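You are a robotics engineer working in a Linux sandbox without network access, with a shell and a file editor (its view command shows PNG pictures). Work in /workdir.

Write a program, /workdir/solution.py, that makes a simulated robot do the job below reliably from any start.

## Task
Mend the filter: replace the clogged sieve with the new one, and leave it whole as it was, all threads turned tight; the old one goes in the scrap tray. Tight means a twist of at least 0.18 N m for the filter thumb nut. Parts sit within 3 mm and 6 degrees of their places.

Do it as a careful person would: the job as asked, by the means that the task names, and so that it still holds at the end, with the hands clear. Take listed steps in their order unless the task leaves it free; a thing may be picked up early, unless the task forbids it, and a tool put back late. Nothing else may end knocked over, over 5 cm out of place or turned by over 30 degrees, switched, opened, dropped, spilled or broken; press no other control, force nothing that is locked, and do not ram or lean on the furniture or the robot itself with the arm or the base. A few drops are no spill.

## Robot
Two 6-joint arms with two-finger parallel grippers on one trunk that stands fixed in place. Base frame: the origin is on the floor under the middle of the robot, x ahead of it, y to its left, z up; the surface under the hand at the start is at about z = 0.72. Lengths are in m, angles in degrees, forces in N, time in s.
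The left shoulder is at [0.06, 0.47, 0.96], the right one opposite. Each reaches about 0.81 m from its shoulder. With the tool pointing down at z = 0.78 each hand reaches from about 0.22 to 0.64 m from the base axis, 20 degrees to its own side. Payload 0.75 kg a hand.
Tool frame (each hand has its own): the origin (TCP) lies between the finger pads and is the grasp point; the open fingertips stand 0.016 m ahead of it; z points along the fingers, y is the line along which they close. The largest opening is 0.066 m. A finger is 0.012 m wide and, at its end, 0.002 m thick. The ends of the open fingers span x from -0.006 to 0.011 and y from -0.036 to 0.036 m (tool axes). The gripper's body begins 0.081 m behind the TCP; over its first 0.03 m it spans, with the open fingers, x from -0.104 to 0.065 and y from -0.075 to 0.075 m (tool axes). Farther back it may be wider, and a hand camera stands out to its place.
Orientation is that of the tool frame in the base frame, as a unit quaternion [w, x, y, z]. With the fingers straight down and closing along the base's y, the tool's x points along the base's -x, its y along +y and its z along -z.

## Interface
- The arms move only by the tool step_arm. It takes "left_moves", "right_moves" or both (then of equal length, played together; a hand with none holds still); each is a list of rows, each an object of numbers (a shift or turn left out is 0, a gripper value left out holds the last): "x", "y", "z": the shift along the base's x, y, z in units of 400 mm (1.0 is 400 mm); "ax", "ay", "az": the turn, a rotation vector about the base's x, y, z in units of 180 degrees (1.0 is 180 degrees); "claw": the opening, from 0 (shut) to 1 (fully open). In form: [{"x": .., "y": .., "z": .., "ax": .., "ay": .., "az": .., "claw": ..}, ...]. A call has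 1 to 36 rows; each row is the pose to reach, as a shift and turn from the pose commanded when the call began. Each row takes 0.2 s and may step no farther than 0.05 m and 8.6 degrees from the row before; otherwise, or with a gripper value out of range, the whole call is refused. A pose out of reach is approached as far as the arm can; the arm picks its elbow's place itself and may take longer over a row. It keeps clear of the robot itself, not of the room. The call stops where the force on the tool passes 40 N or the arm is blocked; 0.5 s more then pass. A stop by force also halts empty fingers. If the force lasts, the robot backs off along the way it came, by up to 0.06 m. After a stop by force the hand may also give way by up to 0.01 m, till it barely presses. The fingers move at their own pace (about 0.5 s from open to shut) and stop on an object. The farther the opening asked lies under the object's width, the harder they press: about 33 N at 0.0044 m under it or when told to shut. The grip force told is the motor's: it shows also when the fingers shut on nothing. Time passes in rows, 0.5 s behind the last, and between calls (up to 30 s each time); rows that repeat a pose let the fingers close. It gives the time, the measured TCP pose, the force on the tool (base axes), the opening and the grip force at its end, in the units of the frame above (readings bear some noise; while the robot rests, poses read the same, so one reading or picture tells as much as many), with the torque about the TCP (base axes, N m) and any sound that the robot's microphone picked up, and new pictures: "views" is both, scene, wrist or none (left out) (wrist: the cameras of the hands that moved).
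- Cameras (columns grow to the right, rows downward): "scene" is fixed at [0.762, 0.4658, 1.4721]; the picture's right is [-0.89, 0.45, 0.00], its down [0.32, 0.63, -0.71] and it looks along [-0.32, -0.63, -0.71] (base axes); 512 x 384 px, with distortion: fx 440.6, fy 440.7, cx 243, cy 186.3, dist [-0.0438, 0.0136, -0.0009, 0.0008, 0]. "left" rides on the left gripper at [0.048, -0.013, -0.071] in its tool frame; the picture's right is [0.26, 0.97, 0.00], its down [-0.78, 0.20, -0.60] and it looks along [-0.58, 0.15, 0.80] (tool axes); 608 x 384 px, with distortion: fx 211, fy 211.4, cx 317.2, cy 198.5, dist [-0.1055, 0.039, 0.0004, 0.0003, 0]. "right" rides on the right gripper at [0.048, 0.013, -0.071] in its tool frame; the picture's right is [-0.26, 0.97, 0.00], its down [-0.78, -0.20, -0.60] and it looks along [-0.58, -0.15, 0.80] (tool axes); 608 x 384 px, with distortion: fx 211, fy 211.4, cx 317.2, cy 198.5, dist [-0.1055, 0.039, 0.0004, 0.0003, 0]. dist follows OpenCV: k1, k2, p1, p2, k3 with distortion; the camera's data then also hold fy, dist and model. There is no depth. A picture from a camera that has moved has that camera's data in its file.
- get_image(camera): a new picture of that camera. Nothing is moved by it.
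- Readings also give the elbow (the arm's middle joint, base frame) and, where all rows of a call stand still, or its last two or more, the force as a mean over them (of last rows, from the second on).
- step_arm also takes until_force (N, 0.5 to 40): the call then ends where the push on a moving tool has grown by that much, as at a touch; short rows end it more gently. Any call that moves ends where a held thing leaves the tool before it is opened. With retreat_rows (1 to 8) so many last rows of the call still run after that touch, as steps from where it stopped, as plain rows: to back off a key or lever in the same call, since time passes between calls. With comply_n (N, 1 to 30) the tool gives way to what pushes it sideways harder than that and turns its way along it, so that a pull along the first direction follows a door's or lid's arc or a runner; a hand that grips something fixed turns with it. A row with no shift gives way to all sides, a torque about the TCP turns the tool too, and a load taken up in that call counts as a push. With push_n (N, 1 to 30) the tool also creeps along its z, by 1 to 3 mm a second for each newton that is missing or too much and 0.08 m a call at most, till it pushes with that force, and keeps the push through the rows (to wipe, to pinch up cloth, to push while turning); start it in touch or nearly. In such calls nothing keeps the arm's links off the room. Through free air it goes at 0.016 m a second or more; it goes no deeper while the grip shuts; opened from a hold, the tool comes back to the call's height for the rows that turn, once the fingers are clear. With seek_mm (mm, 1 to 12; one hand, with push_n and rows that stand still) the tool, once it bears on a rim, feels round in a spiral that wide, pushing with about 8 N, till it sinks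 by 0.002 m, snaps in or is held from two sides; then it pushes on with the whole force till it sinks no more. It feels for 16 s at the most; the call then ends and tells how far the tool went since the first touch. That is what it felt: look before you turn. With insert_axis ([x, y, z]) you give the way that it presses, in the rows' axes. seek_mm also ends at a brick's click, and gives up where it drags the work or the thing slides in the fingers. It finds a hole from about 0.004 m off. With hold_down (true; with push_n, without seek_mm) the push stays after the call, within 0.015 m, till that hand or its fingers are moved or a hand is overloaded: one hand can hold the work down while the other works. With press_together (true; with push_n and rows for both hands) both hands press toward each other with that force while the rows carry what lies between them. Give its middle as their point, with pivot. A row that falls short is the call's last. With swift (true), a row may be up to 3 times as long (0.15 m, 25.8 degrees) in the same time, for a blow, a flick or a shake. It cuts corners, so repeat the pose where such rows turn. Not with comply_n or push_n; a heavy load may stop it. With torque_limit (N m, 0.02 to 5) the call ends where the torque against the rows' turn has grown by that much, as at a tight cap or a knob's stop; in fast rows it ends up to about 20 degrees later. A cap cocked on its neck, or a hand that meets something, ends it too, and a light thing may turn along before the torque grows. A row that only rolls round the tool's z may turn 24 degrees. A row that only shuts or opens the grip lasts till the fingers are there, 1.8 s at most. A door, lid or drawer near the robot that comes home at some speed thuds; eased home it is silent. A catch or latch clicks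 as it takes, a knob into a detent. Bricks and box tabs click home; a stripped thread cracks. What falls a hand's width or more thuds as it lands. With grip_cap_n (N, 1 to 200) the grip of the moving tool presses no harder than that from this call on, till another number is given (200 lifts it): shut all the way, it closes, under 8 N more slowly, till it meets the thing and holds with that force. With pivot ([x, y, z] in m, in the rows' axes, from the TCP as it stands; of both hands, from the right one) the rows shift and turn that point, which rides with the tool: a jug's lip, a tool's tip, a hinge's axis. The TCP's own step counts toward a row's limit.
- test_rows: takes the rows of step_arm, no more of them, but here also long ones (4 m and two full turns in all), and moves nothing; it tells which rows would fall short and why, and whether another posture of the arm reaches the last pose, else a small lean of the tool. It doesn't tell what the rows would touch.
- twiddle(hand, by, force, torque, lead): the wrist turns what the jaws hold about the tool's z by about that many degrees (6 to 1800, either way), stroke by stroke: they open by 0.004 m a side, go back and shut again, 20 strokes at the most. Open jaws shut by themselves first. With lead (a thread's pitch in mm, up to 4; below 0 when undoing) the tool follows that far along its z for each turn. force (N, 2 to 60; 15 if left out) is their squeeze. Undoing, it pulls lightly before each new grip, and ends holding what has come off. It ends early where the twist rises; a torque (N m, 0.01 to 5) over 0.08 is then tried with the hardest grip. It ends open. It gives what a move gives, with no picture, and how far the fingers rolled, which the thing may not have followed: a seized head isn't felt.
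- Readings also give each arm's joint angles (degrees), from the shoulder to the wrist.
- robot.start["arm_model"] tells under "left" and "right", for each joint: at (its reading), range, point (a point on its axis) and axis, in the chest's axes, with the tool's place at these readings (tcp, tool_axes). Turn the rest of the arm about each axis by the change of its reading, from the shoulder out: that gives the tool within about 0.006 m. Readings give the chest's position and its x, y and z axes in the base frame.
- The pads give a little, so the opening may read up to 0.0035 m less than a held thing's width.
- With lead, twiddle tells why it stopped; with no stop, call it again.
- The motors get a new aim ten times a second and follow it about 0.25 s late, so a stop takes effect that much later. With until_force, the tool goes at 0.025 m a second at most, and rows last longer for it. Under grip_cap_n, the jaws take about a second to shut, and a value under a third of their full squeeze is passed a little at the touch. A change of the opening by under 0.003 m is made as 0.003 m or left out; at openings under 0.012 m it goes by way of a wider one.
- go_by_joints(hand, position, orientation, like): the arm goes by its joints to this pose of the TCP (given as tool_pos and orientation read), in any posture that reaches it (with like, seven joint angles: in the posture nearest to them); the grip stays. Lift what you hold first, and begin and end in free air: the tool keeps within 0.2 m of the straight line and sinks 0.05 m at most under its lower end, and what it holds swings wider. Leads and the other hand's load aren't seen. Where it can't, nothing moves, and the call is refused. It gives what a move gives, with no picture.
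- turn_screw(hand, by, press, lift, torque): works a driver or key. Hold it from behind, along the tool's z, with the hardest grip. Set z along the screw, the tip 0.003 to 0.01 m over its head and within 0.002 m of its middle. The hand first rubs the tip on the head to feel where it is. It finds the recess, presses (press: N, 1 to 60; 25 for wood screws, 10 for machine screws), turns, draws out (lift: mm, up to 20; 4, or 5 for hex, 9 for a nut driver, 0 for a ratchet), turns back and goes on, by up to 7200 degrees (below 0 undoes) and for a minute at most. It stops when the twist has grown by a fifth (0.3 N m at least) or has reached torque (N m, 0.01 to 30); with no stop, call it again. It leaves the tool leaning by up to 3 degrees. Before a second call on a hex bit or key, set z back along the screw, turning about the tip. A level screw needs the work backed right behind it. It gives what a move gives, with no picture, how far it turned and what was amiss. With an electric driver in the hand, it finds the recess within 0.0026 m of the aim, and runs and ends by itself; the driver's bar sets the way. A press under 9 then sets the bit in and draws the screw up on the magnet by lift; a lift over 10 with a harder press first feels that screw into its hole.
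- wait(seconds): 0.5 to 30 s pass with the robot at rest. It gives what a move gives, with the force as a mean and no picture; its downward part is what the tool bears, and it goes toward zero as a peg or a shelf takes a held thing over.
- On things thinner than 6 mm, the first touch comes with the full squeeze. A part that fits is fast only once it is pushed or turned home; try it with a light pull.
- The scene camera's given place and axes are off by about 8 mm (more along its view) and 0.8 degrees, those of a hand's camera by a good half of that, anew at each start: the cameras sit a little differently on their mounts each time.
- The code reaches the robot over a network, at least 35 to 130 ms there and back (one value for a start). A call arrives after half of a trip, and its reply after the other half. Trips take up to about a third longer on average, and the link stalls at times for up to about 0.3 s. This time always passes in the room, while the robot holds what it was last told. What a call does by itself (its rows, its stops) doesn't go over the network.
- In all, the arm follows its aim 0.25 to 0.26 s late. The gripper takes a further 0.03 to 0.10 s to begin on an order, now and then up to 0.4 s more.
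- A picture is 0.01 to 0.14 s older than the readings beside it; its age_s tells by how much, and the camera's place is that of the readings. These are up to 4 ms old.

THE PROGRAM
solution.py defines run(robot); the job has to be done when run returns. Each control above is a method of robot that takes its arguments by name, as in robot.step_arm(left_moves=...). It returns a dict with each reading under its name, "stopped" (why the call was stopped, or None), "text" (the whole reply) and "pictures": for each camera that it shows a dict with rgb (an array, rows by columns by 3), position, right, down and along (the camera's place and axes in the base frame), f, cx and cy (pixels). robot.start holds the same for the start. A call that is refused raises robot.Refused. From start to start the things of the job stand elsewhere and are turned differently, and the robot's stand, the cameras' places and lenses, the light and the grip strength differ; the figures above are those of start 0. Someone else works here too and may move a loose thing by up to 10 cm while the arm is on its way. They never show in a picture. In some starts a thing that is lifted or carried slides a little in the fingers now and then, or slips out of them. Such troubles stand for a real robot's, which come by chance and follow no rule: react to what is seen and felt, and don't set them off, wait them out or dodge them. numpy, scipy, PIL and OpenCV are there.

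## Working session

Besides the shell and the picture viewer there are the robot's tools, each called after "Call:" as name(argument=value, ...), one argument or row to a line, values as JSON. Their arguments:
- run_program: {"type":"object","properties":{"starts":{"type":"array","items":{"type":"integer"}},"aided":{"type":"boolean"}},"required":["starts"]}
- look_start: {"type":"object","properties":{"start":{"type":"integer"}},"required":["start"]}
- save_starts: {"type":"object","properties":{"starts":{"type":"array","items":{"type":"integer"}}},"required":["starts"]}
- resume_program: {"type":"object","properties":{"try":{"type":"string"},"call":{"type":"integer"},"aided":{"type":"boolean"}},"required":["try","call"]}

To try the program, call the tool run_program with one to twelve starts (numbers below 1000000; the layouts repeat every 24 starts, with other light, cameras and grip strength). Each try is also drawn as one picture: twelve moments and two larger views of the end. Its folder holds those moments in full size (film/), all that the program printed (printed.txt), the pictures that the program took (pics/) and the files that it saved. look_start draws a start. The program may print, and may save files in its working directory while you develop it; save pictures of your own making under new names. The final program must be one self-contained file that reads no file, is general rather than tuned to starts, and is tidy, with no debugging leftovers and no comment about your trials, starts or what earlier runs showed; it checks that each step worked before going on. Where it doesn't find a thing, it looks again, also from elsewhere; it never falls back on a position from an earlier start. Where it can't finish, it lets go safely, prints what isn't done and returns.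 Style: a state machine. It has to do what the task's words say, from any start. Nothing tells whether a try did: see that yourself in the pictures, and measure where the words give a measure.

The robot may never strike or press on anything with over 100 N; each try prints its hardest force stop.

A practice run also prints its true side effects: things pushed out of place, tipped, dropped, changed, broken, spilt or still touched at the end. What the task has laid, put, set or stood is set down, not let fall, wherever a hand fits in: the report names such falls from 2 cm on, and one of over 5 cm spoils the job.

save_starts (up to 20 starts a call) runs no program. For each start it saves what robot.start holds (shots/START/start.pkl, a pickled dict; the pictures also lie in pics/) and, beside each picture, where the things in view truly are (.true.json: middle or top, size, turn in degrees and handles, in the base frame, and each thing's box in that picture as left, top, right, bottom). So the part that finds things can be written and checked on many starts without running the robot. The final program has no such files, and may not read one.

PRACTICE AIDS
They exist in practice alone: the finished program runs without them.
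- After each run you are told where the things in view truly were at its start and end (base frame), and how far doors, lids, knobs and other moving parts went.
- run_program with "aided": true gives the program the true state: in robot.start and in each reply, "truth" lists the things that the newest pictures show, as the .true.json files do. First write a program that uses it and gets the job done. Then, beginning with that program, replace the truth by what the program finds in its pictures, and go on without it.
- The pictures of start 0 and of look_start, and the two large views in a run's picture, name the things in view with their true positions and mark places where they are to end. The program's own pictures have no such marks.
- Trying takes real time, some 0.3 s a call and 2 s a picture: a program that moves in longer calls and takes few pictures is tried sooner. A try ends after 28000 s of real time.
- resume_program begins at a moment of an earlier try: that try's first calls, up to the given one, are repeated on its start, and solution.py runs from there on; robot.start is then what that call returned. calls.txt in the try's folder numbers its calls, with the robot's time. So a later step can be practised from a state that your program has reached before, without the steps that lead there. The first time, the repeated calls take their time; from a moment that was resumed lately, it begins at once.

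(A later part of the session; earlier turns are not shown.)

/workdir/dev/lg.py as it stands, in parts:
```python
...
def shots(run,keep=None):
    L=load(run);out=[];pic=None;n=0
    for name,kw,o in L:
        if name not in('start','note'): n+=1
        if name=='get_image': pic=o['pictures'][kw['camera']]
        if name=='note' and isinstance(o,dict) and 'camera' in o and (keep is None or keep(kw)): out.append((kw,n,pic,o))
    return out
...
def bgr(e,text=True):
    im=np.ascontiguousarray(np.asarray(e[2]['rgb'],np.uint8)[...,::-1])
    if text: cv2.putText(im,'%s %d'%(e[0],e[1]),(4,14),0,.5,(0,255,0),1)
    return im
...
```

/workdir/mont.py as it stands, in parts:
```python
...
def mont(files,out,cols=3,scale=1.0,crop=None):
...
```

```bash
cd /workdir && cat dev/exp.py dev/harness.py dev/lg.py; cat tmp/exp_disasm.py
```

```text
from core import *
from harness import *
def survey(robot,a,H):
    S=[];Mo=[]
    az=heading(H[:3,3]-a.shoulder);f=rot_z(az)[:,0]
    for k,(back,z,yaw,lean) in enumerate([(0.02,.93,0,0),(0.02,.90,70,0),(0.0,.90,150,0),(0.05,.89,0,15),(0.02,.90,-70,0),(0.01,.89,-150,0),(0.03,.88,0,-8)]):
        for b in np.arange(back,.3,.01):
            g=pose(rot_z(az)@rot_y(180-lean)@rot_z(-yaw),H[:3,3]-b*f+(0,0,z-.728))
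            if a.reaches(g): break
        a.move(g,rests=1);s=a.look()
        if k<4:
            cam=s.camera;s.camera=inverse(a.tool)@cam
            F=locate(s,finger_edges(a.opening),np.eye(4),spread(.006,.006,.5,.5,s.camera[:3,3]) if k==0 else spread(.002,.002,.3,.3,s.camera[:3,3]),hunts=3)
            if F.quality>.6: Mo.append((a,inverse(s.camera)@F.pose,F.information))
            print('finger',round(F.quality,2),F.count,untwist(F.pose))
            if k==0: calibrate([a],[],Mo,H)
            s.camera=a.camera_at(a.q)
        a.hide_fingers(s)
        piv=apply(inverse(H),a.tool[:3,3])
        F=locate(s,WHOLE,H,spread(.008,.005,3.5,4,piv) if not S else spread(.004,.003,1.5,1.5,piv),hunts=4)
        print('sight',round(F.quality,2),F.count,untwist(inverse(H)@F.pose))
        if F.quality>.62:
            S.append((a,a.q,inverse(s.camera)@F.pose,F.information));H=calibrate([a],S,Mo,H)
    print('errors',a.errors,'H',H[:3,3],heading(H[:3,0]))
    return H
def say(a,t):
    o=a.reply;h=a.side;print(t,'p',a.tool[:3,3],'F',o[h+'_contact_force'],'M',o[h+'_moment'],'open',o[h+'_opening'],o[h+'_grip_force'])
def snap(robot,a,tag):
    s=a.look();robot.note(tag,dict(camera=s.camera,tool=a.tool,opening=a.opening,q=a.q));return a.hide_fingers(s)
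def track(robot,a,H,model,tag='track'):
    s=snap(robot,a,tag);F=locate(s,model,H,spread(.003,.0007,.3,1.5,apply(inverse(H),a.tool[:3,3])),hunts=1,enough=.6)
    if F.quality>.5:
        piv=apply(inverse(H),a.tool[:3,3]-(0,0,.02));n=pose(rot_z(heading(F.pose[:3,0])),(0,0,.728));n[:2,3]=(apply(F.pose,piv)-apply(n,piv))[:2]
        return n,F.quality
    return H,F.quality
def leaned(a,p,lean0=0):
    az=heading(p-a.shoulder)
    for lean in np.arange(lean0,50,1.):
        g=hand_pose(p,az,lean)@shift(z=-.011)
        if a.reaches(g): return g,lean
def undo(robot,a,H,sx,model,force=33):
    z=0;a.claw=.044
    for k in range(12):
        N=H@shift(sx,0,.088);g0,lean=leaned(a,N[:3,3]+(0,0,max(.0095,z+.0075)+0.000));g0=shift(z=lean*.00022)@g0
        if k==0: a.move(shift(z=.05)@g0)
        q=a.joints(g0);q[5]=165;g=a.tool_at(q);g[:3,3]=g0[:3,3]
        a.roll(165)
        if k==0: a.move(shift(z=.012)@g,pace=.01);a.settle(shift(z=.012)@g,.001,.002)
        H2,Q=track(robot,a,H,model+moved(NUT,sx,.088+z));g[:3,3]+=(H2@shift(sx))[:3,3]-(H@shift(sx))[:3,3];H=H2
        n0=len(robot.log);e=a.settle(g,.0007,.001,1.5,point=np.array([0,0,.011]));n1=len(robot.log)
        a.grip(0,grip_cap_n=force if k else 33);P=[a.tool[:3,3]]
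        if a.opening<.02: print('missed');return
        for to in (120,55,-55,-165):
            a.roll(to,grip_cap_n=force);P.append(a.tool[:3,3])
        print('k',k,'lean',lean,'Q %.2f e %.1f'%(Q,e),n1-n0,'orbit',((np.array(P)-g[:3,3])*1e3).round(1).tolist(),a.opening,[n for n in robot.tr('nut') if np.hypot(*(n[0][:2]-N[:2,3]))<.04],robot.tr('housing'))
        z+=.00125*325/360
        if z>.0065:
            c=a.command.copy();z0=a.tool[2,3];a.move(shift(z=.006)@a.tool,free=False);print('   lift',(a.tool[2,3]-z0)*1e3)
            if a.tool[2,3]-z0>.003: break
            a.send([c])
        a.grip(.044)
        if a.tool[2,3]-TIP-lean*.00044<N[2,3]+.004: a.move(shift(z=.005)@a.tool)
    up=a.tool[2,3]-g[2,3]
    a.move(shift(z=.03)@a.tool,pace=.01);snap(robot,a,'held');return H
def views(robot,a,p,tag,specs=((0,.06),(90,.06),(-120,.10))):
    az=heading(p-a.shoulder)
    for yaw,h in specs:
        a.move(hand_pose(p+(0,0,h),az+yaw),rests=1);snap(robot,a,tag)
def setdown(robot,a,xy,tcp,opening,yaw=None,cruise=.88):
    yaw=heading(np.r_[xy,0]-a.shoulder) if yaw is None else yaw
    t=a.tool;t[2,3]=max(t[2,3],cruise);g=hand_pose((*xy,.728+tcp),yaw)
    a.move(t,hand_pose((*xy,t[2,3]),yaw),shift(z=.01)@g);a.settle(shift(z=.004)@g,.002,.001,2)
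    a.move(shift(z=-.002)@g,free=False);print('set at',(a.tool[2,3]-g[2,3])*1e3);a.grip(opening);snap(robot,a,'set');a.move(shift(z=.04)@g)
def take(robot,a,g,opening,rise,tag,force=33,cruise=.89):
    t=a.tool;t[2,3]=max(t[2,3],cruise);h=g.copy();h[2,3]=t[2,3];a.claw=opening
    a.move(t,h,shift(z=.025)@g);a.settle(shift(z=.025)@g,.001,.002);snap(robot,a,tag+' over')
    a.move(shift(z=.003)@g,pace=.008);e=a.settle(g,.0008,.001,1.5);snap(robot,a,tag+' at')
    a.grip(0,grip_cap_n=force);say(a,tag+' gripped')
    for r in np.arange(.008,rise+.008,.008):
        a.move(shift(z=r)@g,pace=.008,free=r>.02);print('  rise',r,((a.tool[:3,3]-g[:3,3])*1e3).round(1),a.opening)
    snap(robot,a,tag+' held')
import pickle,time,numpy as np
np.set_printoptions(precision=4,suppress=True,linewidth=170)
class Logged:
    def __init__(s,robot):
        s._r=robot;s.Refused=robot.Refused;s.start=robot.start;s.log=[('start',{},robot.start)];s.truth={}
    def __getattr__(s,n):
        def f(**kw):
            try: o=getattr(s._r,n)(**kw)
            except s.Refused as e:
                s.log.append((n,kw,('refused',str(e))));raise
            s.log.append((n,kw,o));s.lastreply=o;return o
        return f
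    def note(s,k,v): s.log.append(('note',k,v))
    def save(s): pickle.dump(s.log,open('log.pkl','wb'))
    def tr(s,n):
        return [(t['centre'],t['yaw'],t['tilt']) for t in s.lastreply['truth'] if n in t['name'] and 'centre' in t]
import sys,pickle;sys.path.insert(0,'/workdir/dev')
from exp import *
def load(run): return pickle.load(open(f'/workdir/runs/{run}/log.pkl','rb'))
def dump(run,a,b,side='right',what=('nut','housing')):
    L=load(run);n=0
    for name,kw,o in L:
        if name in('start','note'): continue
        n+=1
        if a<=n<=b and isinstance(o,dict) and side+'_tool_pos' in o:
            rows=kw.get(side+'_moves') or [{}]
            tr=[(t['centre'],t['yaw'],t['tilt']) for t in o.get('truth',[]) if any(w in t['name'] for w in what) and 'centre' in t]
            print(n,name[:4],len(rows),o[side+'_tool_pos'],'q',o[side+'_joint angles'][-1],'o',o[side+'_opening'],'F',o[side+'_contact_force'],'Mz',o[side+'_moment'][2],o['stopped'] or '',str(tr).replace(' ',''))
if __name__=='__main__': dump(sys.argv[1],int(sys.argv[2]),int(sys.argv[3]),*sys.argv[4:5])
def shots(run,keep=None):
    L=load(run);out=[];pic=None;n=0
    for name,kw,o in L:
        if name not in('start','note'): n+=1
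        if name=='get_image': pic=o['pictures'][kw['camera']]
        if name=='note' and isinstance(o,dict) and 'camera' in o and (keep is None or keep(kw)): out.append((kw,n,pic,o))
    return out
def mk(e):
    s=Shot(e[2]);s.camera=e[3]['camera'];return s
def bgr(e,text=True):
    im=np.ascontiguousarray(np.asarray(e[2]['rgb'],np.uint8)[...,::-1])
    if text: cv2.putText(im,'%s %d'%(e[0],e[1]),(4,14),0,.5,(0,255,0),1)
    return im
def draw(im,shot,model,place,others=(),scale=1,col=(0,255,0)):
    p,px,n,h=visible_edges(shot,model,place,others)
    for a in px: cv2.circle(im,(int((a[0]+.5)*scale),int((a[1]+.5)*scale)),1,col,-1)
    return im
def masked(e):
    s=mk(e);o=e[3]
    for side in(-1,1): s.hide(apply(o['tool'],np.concatenate([finger_corners(side,o['opening'],b) for b in(0,.03,.06)])),4)
    return s
def crop(e,shot,model,place,others=(),half=70,scale=3):
    im=cv2.resize(bgr(e,False),None,fx=scale,fy=scale,interpolation=cv2.INTER_CUBIC);draw(im,shot,model,place,others,scale)
    c=shot.project(apply(place,(0,0,.02))).astype(int);c=np.clip(c,half,shot.size-half)
    return im[(c[1]-half)*scale:(c[1]+half)*scale,(c[0]-half)*scale:(c[0]+half)*scale].copy()
def tune(build,x,cases,steps,rounds=2):
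    x=np.array(x,float)
    def score(x):
        m=build(*x);F=[refine(s,m,P,D,O,reaches=(4,3,3)) for s,P,D,O in cases];return np.mean([f.quality for f in F]),F
    best,F=score(x)
    for r in range(rounds):
        for k,st in enumerate(steps):
            if not st: continue
            for sg in(1,-1):
                while True:
                    y=x.copy();y[k]+=sg*st/(1+r);b,G=score(y)
                    if b>best+1e-4: x,best,F=y,b,G
                    else: break
    print((x*1e3).round(1),round(best,3),[round(f.quality,2) for f in F]);return x,F
import sys;sys.path.insert(0,'/workdir/dev')
from exp import *
def run(robot):
  robot=Logged(robot)
  try:
    t=[t for t in robot.start['truth'] if 'dome' in t['name']][0];H=pose(rot_z(t['yaw']),t['centre'][:2]+[.728])
    L=Arm(robot,'left');a=Arm(robot,'right')
    L.move(hand_pose((.3,.45,1.0),0))
    H=survey(robot,a,H);H0=H.copy()
    base=PLATE+STUDS+moved(DOME,z=.016)+moved(BAR,z=.076)
    at=lambda x,y:apply(H0,(x,y,0))[:2]
    H=undo(robot,a,H,.06,base+moved(NUT,-.06,.088))
    setdown(robot,a,at(0,-.11),.0205,.044)
    views(robot,a,np.r_[at(0,-.11),.728],'nut',((0,.04),(0,.08),(-60,.14)))
    a.move(shift(z=.08)@a.tool)
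    H=undo(robot,a,H,-.06,base,force=12)
    setdown(robot,a,at(-.04,-.085),.0205,.044);a.move(shift(z=.12)@a.tool)
    views(robot,a,H[:3,3]+(0,0,.09),'nonuts');H,Q=track(robot,a,H,base)
    y=heading(H[:3,0])+180
    take(robot,a,hand_pose(apply(H,(0,0,.094)),y),.05,.04,'bar')
    setdown(robot,a,at(.13,.10),.018,.05,y);views(robot,a,np.r_[at(.13,.10),.728],'bar',((0,.08),(-30,.15)));a.move(shift(z=.08)@a.tool)
    views(robot,a,H[:3,3]+(0,0,.09),'nobar');H,Q=track(robot,a,H,PLATE+STUDS+moved(DOME,z=.016))
    take(robot,a,hand_pose(apply(H,(0,0,.095)),y),.04,.064,'dome')
    setdown(robot,a,at(-.075,-.155),.079,.04,y,cruise=.93);views(robot,a,np.r_[at(-.075,-.155),.79],'dome');a.move(shift(z=.03)@a.tool)
    views(robot,a,H[:3,3]+(0,0,.09),'nodome');H,Q=track(robot,a,H,PLATE+STUDS)
    take(robot,a,hand_pose(apply(H,(0,0,.058)),y),.064,.04,'ring',force=12)
    setdown(robot,a,at(-.05,.10),.019,.064,y,cruise=.87);views(robot,a,np.r_[at(-.05,.10),.76],'ring',((0,.06),(20,.12)));a.move(shift(z=.03)@a.tool)
    views(robot,a,H[:3,3]+(0,0,.09),'noring');H,Q=track(robot,a,H,PLATE+STUDS)
    take(robot,a,hand_pose(apply(H,(0,0,.066)),y)@shift(x=-.002),.03,.04,'sieve',force=20)
    setdown(robot,a,at(.165,.012),.054,.03,y,cruise=.9);views(robot,a,np.r_[at(.165,.012),.77],'tray',((0,.06),(20,.17)));a.move(shift(z=.03)@a.tool)
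    views(robot,a,H[:3,3]+(0,0,.09),'empty');H,Q=track(robot,a,H,PLATE+STUDS)
    robot.get_image(camera='scene');robot.note('H',H);robot.note('errors',(a.errors,a.droop,a.friction,a.command))
  finally: robot.save()
```

View /workdir/start0/pics/000_scene.png

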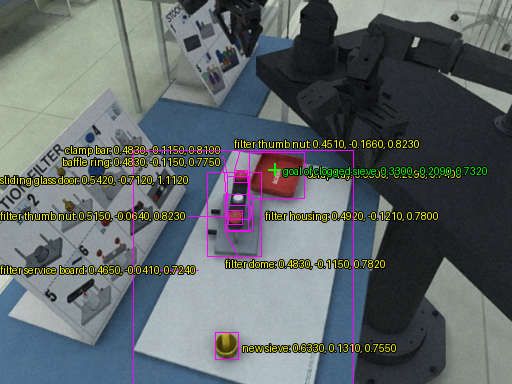

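```bash
cd /workdir && ls runs runs/018_start13 runs/018_start13/film shots/0 shots/0/pics; cat shots/0/pics/*scene.true.json | head -c 5000; cat mont.py; cat tmp/f1.py; tail -40 runs/018_start13/printed.txt
```

```text
runs:
003_start0
004_start13
005_start13
006_start13
007_start13
007_start16
007_start20
008_start13
009_start13
010_start13
011_start13
012_start13
013_start13
014_start11
014_start16
015_start16
016_start13
017_start13
018_start13

runs/018_start13:
calls.txt
film
film.png
log.pkl
pics
printed.txt
solution.py

runs/018_start13/film:
00_0s.png
01_29s.png
02_52s.png
03_75s.png
04_98s.png
05_126s.png
06_163s.png
07_203s.png
08_252s.png
09_321s.png
10_401s.png
11_462s.png

shots/0:
pics
start.pkl

shots/0/pics:
000_left.json
000_left.png
000_left.true.json
000_right.json
000_right.png
000_right.true.json
000_scene.json
000_scene.png
000_scene.true.json
{"time_s": 0.0, "things": [{"name": "filter housing", "centre": [0.492, -0.121, 0.78], "size": [0.17, 0.112, 0.105], "yaw": -122.0, "tilt": 0, "foot_top_z": [0.728, 0.833], "box": [207, 172, 261, 256]}, {"name": "new sieve", "centre": [0.633, 0.131, 0.755], "size": [0.04, 0.04, 0.054], "yaw": -134.0, "tilt": 0, "foot_top_z": [0.728, 0.782], "box": [215, 332, 238, 359]}, {"name": "baffle ring", "centre": [0.483, -0.115, 0.775], "size": [0.047, 0.047, 0.016], "yaw": -122.0, "tilt": 0, "foot_top_z": [0.767, 0.783], "box": [227, 205, 250, 219]}, {"name": "filter dome", "centre": [0.483, -0.115, 0.782], "size": [0.057, 0.057, 0.076], "yaw": -122.0, "tilt": 0, "foot_top_z": [0.744, 0.82], "box": [225, 194, 252, 231]}, {"name": "clamp bar", "centre": [0.483, -0.115, 0.81], "size": [0.15, 0.032, 0.012], "yaw": -122.0, "tilt": 0, "foot_top_z": [0.804, 0.816], "box": [227, 176, 248, 230]}, {"name": "filter thumb nut",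 "centre": [0.515, -0.064, 0.823], "size": [0.028, 0.028, 0.015], "yaw": -122.0, "tilt": 0, "foot_top_z": [0.816, 0.831], "box": [228, 210, 242, 224]}, {"name": "filter thumb nut", "centre": [0.451, -0.166, 0.823], "size": [0.028, 0.028, 0.015], "yaw": -122.0, "tilt": 0, "foot_top_z": [0.816, 0.831], "box": [234, 170, 247, 182]}, {"name": "scrap tray", "top": [0.33, -0.209, 0.732], "size": [0.12, 0.1], "yaw": -134.0}, {"name": "filter service board", "centre": [0.465, -0.041, 0.724], "size": [0.58, 0.32, 0.008], "yaw": -134.0, "tilt": 0, "foot_top_z": [0.72, 0.728], "box": [133, 150, 353, 392]}, {"name": "scrap tray", "centre": [0.33, -0.209, 0.74], "size": [0.13, 0.11, 0.025], "yaw": -134.0, "tilt": 0, "foot_top_z": [0.728, 0.753], "box": [249, 152, 304, 198]}, {"name": "sliding glass door", "centre": [0.542, -0.712, 1.112], "handles": [[0.948, -0.383, 1.05]], "moves": "slides", "axis": [-0.71, -0.71, 0.0], "now": 1.15, "shut_open": [0.0, 1.15], "box": [-30, 151, -3, 211]}]}import cv2,numpy as np,sys,os
def mont(files,out,cols=3,scale=1.0,crop=None):
    ims=[]
    for f in files:
        im=cv2.imread(f) if isinstance(f,str) else f
        if crop: im=im[crop[1]:crop[3],crop[0]:crop[2]]
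        im=cv2.resize(im,None,fx=scale,fy=scale,interpolation=cv2.INTER_CUBIC if scale>1 else cv2.INTER_AREA)
        if isinstance(f,str): cv2.putText(im,os.path.basename(f)[:-4],(4,14),0,0.5,(0,255,0),1)
        ims.append(im)
    h=max(i.shape[0] for i in ims);w=max(i.shape[1] for i in ims)
    ims=[cv2.copyMakeBorder(i,0,h-i.shape[0],0,w-i.shape[1],0) for i in ims]
    while len(ims)%cols: ims.append(np.zeros_like(ims[0]))
    cv2.imwrite(out,np.vstack([np.hstack(ims[i:i+cols]) for i in range(0,len(ims),cols)]))
if __name__=='__main__':
    mont(sys.argv[4:],sys.argv[1],int(sys.argv[2]),float(sys.argv[3]))
import sys,json,glob,time;sys.path.insert(0,'/workdir/dev');sys.path.insert(0,'/workdir')
from lg import *
np.set_printoptions(precision=3)
for st in range(24):
    d=pickle.load(open(f'shots/{st}/start.pkl','rb'));T={}
    for f in glob.glob(f'shots/{st}/pics/*.true.json'):
        for t in json.load(open(f))['things']:
            if 'centre' in t: T[t['name']]=t
    s=Shot(d['pictures']['scene']);t0=time.time()
    def err(P,n,per=180):
        if n not in T: return '?'
        return '%3.0f/%2.0f'%(np.linalg.norm(P[:2,3]-T[n]['centre'][:2])*1e3,abs(wrap(heading(P[:3,0])-T[n]['yaw'],per)) if per else 0)
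    C=spot_filter(s,(.48,.03),.42);H=pose(rot_z(T['filter dome']['yaw']),T['filter dome']['centre'][:2]+[.728])
    sc,B=spot_board([s],H);ok=lambda xy:BOARD.level_gap((xy-B[:2,3])@B[:2,:2])<0
    tr=spot([s],TRAY,B[:3,3],.36,ok);sv=spot([s],NEW_SIEVE,B[:3,3],.36,ok)
    print(st,'H',['%.2f %s'%(c,err(P,'filter dome')) for c,P in C[:2]],'B %.2f'%sc,err(B,'filter service board',360),'tray %.2f'%tr[0][0],err(tr[0][1],'scrap tray'),'sv %.2f %.2f'%(sv[0][0],sv[1][0]),err(sv[0][1],'new sieve',0),'%.1fs'%(time.time()-t0),np.array(d['left_tool_pos']),np.array(d['right_tool_pos']))
k 1 lean 0.0 Q 0.77 e 0.4 6 orbit [[0.1, 0.0, 0.3], [0.1, -0.0, 0.4], [-0.1, -0.1, 0.6], [-0.0, -0.2, 1.0], [0.1, 0.0, 1.3]] 0.0274 [([0.414, -0.072, 0.826], 163.0, 0)] [([0.384, -0.125, 0.78], -130.0, 0)]
k 2 lean 0.0 Q 0.76 e 0.7 2 orbit [[0.3, -0.2, 0.8], [-0.1, -0.3, 1.0], [-0.4, -0.4, 1.2], [0.0, -0.8, 1.5], [0.3, -0.5, 1.8]] 0.0264 [([0.414, -0.072, 0.827], 133.0, 0)] [([0.384, -0.125, 0.78], -130.0, 0)]
k 3 lean 0.0 Q 0.77 e 1.0 3 orbit [[-1.1, -0.7, 1.2], [0.1, -0.8, 1.2], [0.7, -0.4, 1.4], [-0.1, 0.7, 1.7], [-0.8, -0.6, 2.1]] 0.0253 [([0.414, -0.072, 0.828], 99.0, 0)] [([0.384, -0.125, 0.78], -130.0, 0)]
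k 4 lean 0.0 Q 0.78 e 0.6 2 orbit [[0.2, 0.3, -0.3], [-0.2, 0.2, -0.3], [-0.4, -0.0, -0.1], [0.0, -0.2, -0.1], [0.1, 0.0, 0.3]] 0.027 [([0.414, -0.072, 0.829], 66.0, 0)] [([0.384, -0.125, 0.78], -130.0, 0)]
k 5 lean 0.0 Q 0.77 e 0.9 0 orbit [[0.4, 0.1, 0.4], [0.1, 0.0, 0.6], [-0.1, -0.3, 0.7], [0.1, -0.6, 1.0], [0.3, -0.2, 1.2]] 0.0274 [([0.414, -0.072, 0.83], 36.0, 0)] [([0.384, -0.125, 0.78], -130.0, 0)]
   lift 1.4979826515899575
k 6 lean 0.0 Q 0.77 e 0.6 5 orbit [[0.5, 0.7, -0.0], [-0.1, 0.9, 0.1], [-1.0, -0.1, 0.1], [0.2, -0.9, 0.5], [1.2, 0.6, 1.2]] 0.0255 [([0.414, -0.072, 0.832], 5.0, 2)] [([0.384, -0.125, 0.78], -130.0, 0)]
   lift 5.440025640929269
set at -1.148551683599619
bar gripped p [ 0.3654 -0.1052  0.8223] F [-1.4, -1.4, -0.3] M [0.05, -0.09, -0.01] open 0.0315 33.1
  rise 0.008 [-0.6 -0.7  6.1] 0.0315
  rise 0.016 [-0.9 -1.1 13.9] 0.0315
  rise 0.024 [-0.5 -0.6 21.7] 0.0315
  rise 0.032 [-0.5 -1.5 29.9] 0.0315
  rise 0.04 [ 0.2 -0.1 38.2] 0.0315
set at 0.9127924189259451
dome gripped p [ 0.3661 -0.1043  0.8234] F [1.7, 3.1, 0.2] M [-0.04, 0.07, 0.01] open 0.0206 33.0
  rise 0.008 [0.7 0.7 7.2] 0.0206
  rise 0.016 [ 0.7  0.9 15. ] 0.0206
  rise 0.024 [ 1.   1.  23.7] 0.0206
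  rise 0.032 [ 0.1  0.  31.3] 0.0206
  rise 0.04 [-0.2 -0.4 39.1] 0.0206
  rise 0.048 [-0.8  0.4 48.3] 0.0206
  rise 0.056 [-0.7 -0.6 55.8] 0.0206
  rise 0.064 [-0.3  0.4 63.7] 0.0206
set at -0.5230274866868667
ring gripped p [ 0.3653 -0.1056  0.7858] F [1.1, 1.3, -1.1] M [0.04, -0.05, -0.03] open 0.0495 0.3
  rise 0.008 [-0.3 -1.5  0.7] 0.0486
  rise 0.016 [ 1.1 -0.7 16.2] 0.0461
  rise 0.024 [ 0.  -0.3 23.2] 0.0461
  rise 0.032 [-0.8 -1.4 30.5] 0.0461
  rise 0.04 [-0.4 -0.6 38.9] 0.0461
set at 4.169117529129962
sieve gripped p [ 0.3672 -0.1032  0.7938] F [0.4, 0.6, 0.2] M [0.0, -0.08, 0.05] open 0.0109 15.4
  rise 0.008 [0.7 0.5 7.5] 0.0107
  rise 0.016 [ 0.8  0.6 15.7] 0.0107
  rise 0.024 [ 0.8  0.7 25.1] 0.0107
  rise 0.032 [ 1.4  1.9 34.1] 0.0107
  rise 0.04 [-0.6 -0.9 40.5] 0.0107
set at 0.22049646979160897
```

View /workdir/runs/018_start13/film.png

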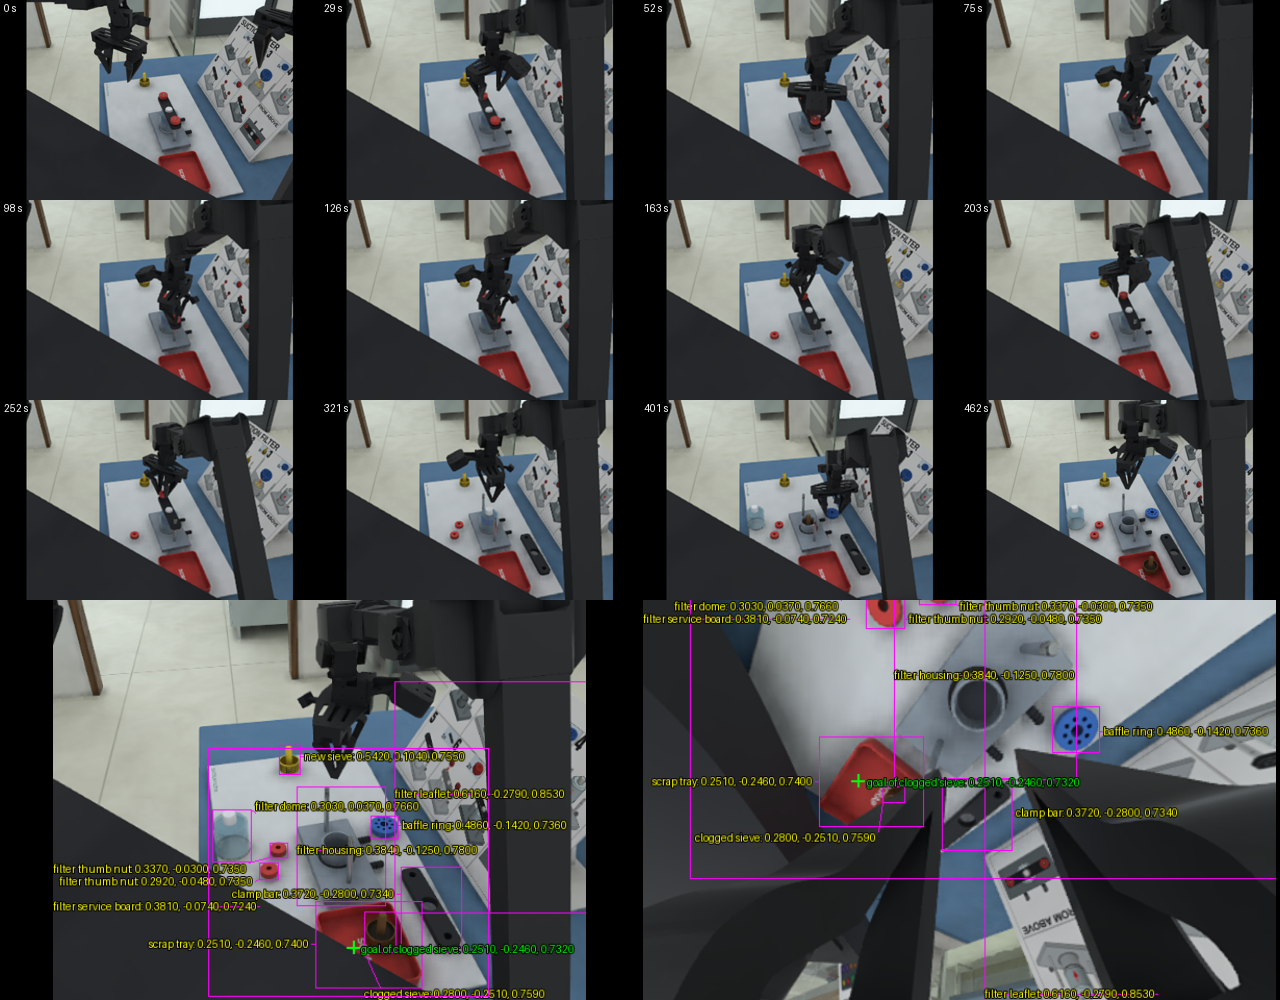

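```bash
cd /workdir && cat > tmp/v.py <<'E'
import sys;sys.path.insert(0,'/workdir/dev');sys.path.insert(0,'/workdir')
from lg import *
from mont import mont
S=shots('018_start13',lambda k:k!='track')
print([(i,e[0],e[1]) for i,e in enumerate(S)])
mont([bgr(e) for e in S[:30]],'tmp/a.png',5,.62)
mont([bgr(e) for e in S[30:]],'tmp/b.png',5,.62)
E
python3 tmp/v.py
```

```text
[(0, 'held', 90), (1, 'set', 95), (2, 'nut', 98), (3, 'nut', 100), (4, 'nut', 102), (5, 'held', 191), (6, 'set', 201), (7, 'nonuts', 205), (8, 'nonuts', 207), (9, 'nonuts', 209), (10, 'bar over', 214), (11, 'bar at', 217), (12, 'bar held', 224), (13, 'set', 231), (14, 'bar', 234), (15, 'bar', 236), (16, 'nobar', 239), (17, 'nobar', 241), (18, 'nobar', 243), (19, 'dome over', 247), (20, 'dome at', 250), (21, 'dome held', 260), (22, 'set', 266), (23, 'dome', 269), (24, 'dome', 271), (25, 'dome', 273), (26, 'nodome', 276), (27, 'nodome', 278), (28, 'nodome', 280), (29, 'ring over', 283), (30, 'ring at', 288), (31, 'ring held', 295), (32, 'set', 300), (33, 'ring', 303), (34, 'ring', 305), (35, 'noring', 308), (36, 'noring', 310), (37, 'noring', 312), (38, 'sieve over', 316), (39, 'sieve at', 320), (40, 'sieve held', 327), (41, 'set', 332), (42, 'tray', 335), (43, 'tray', 337), (44, 'empty', 340), (45, 'empty', 342), (46, 'empty', 344)]
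```

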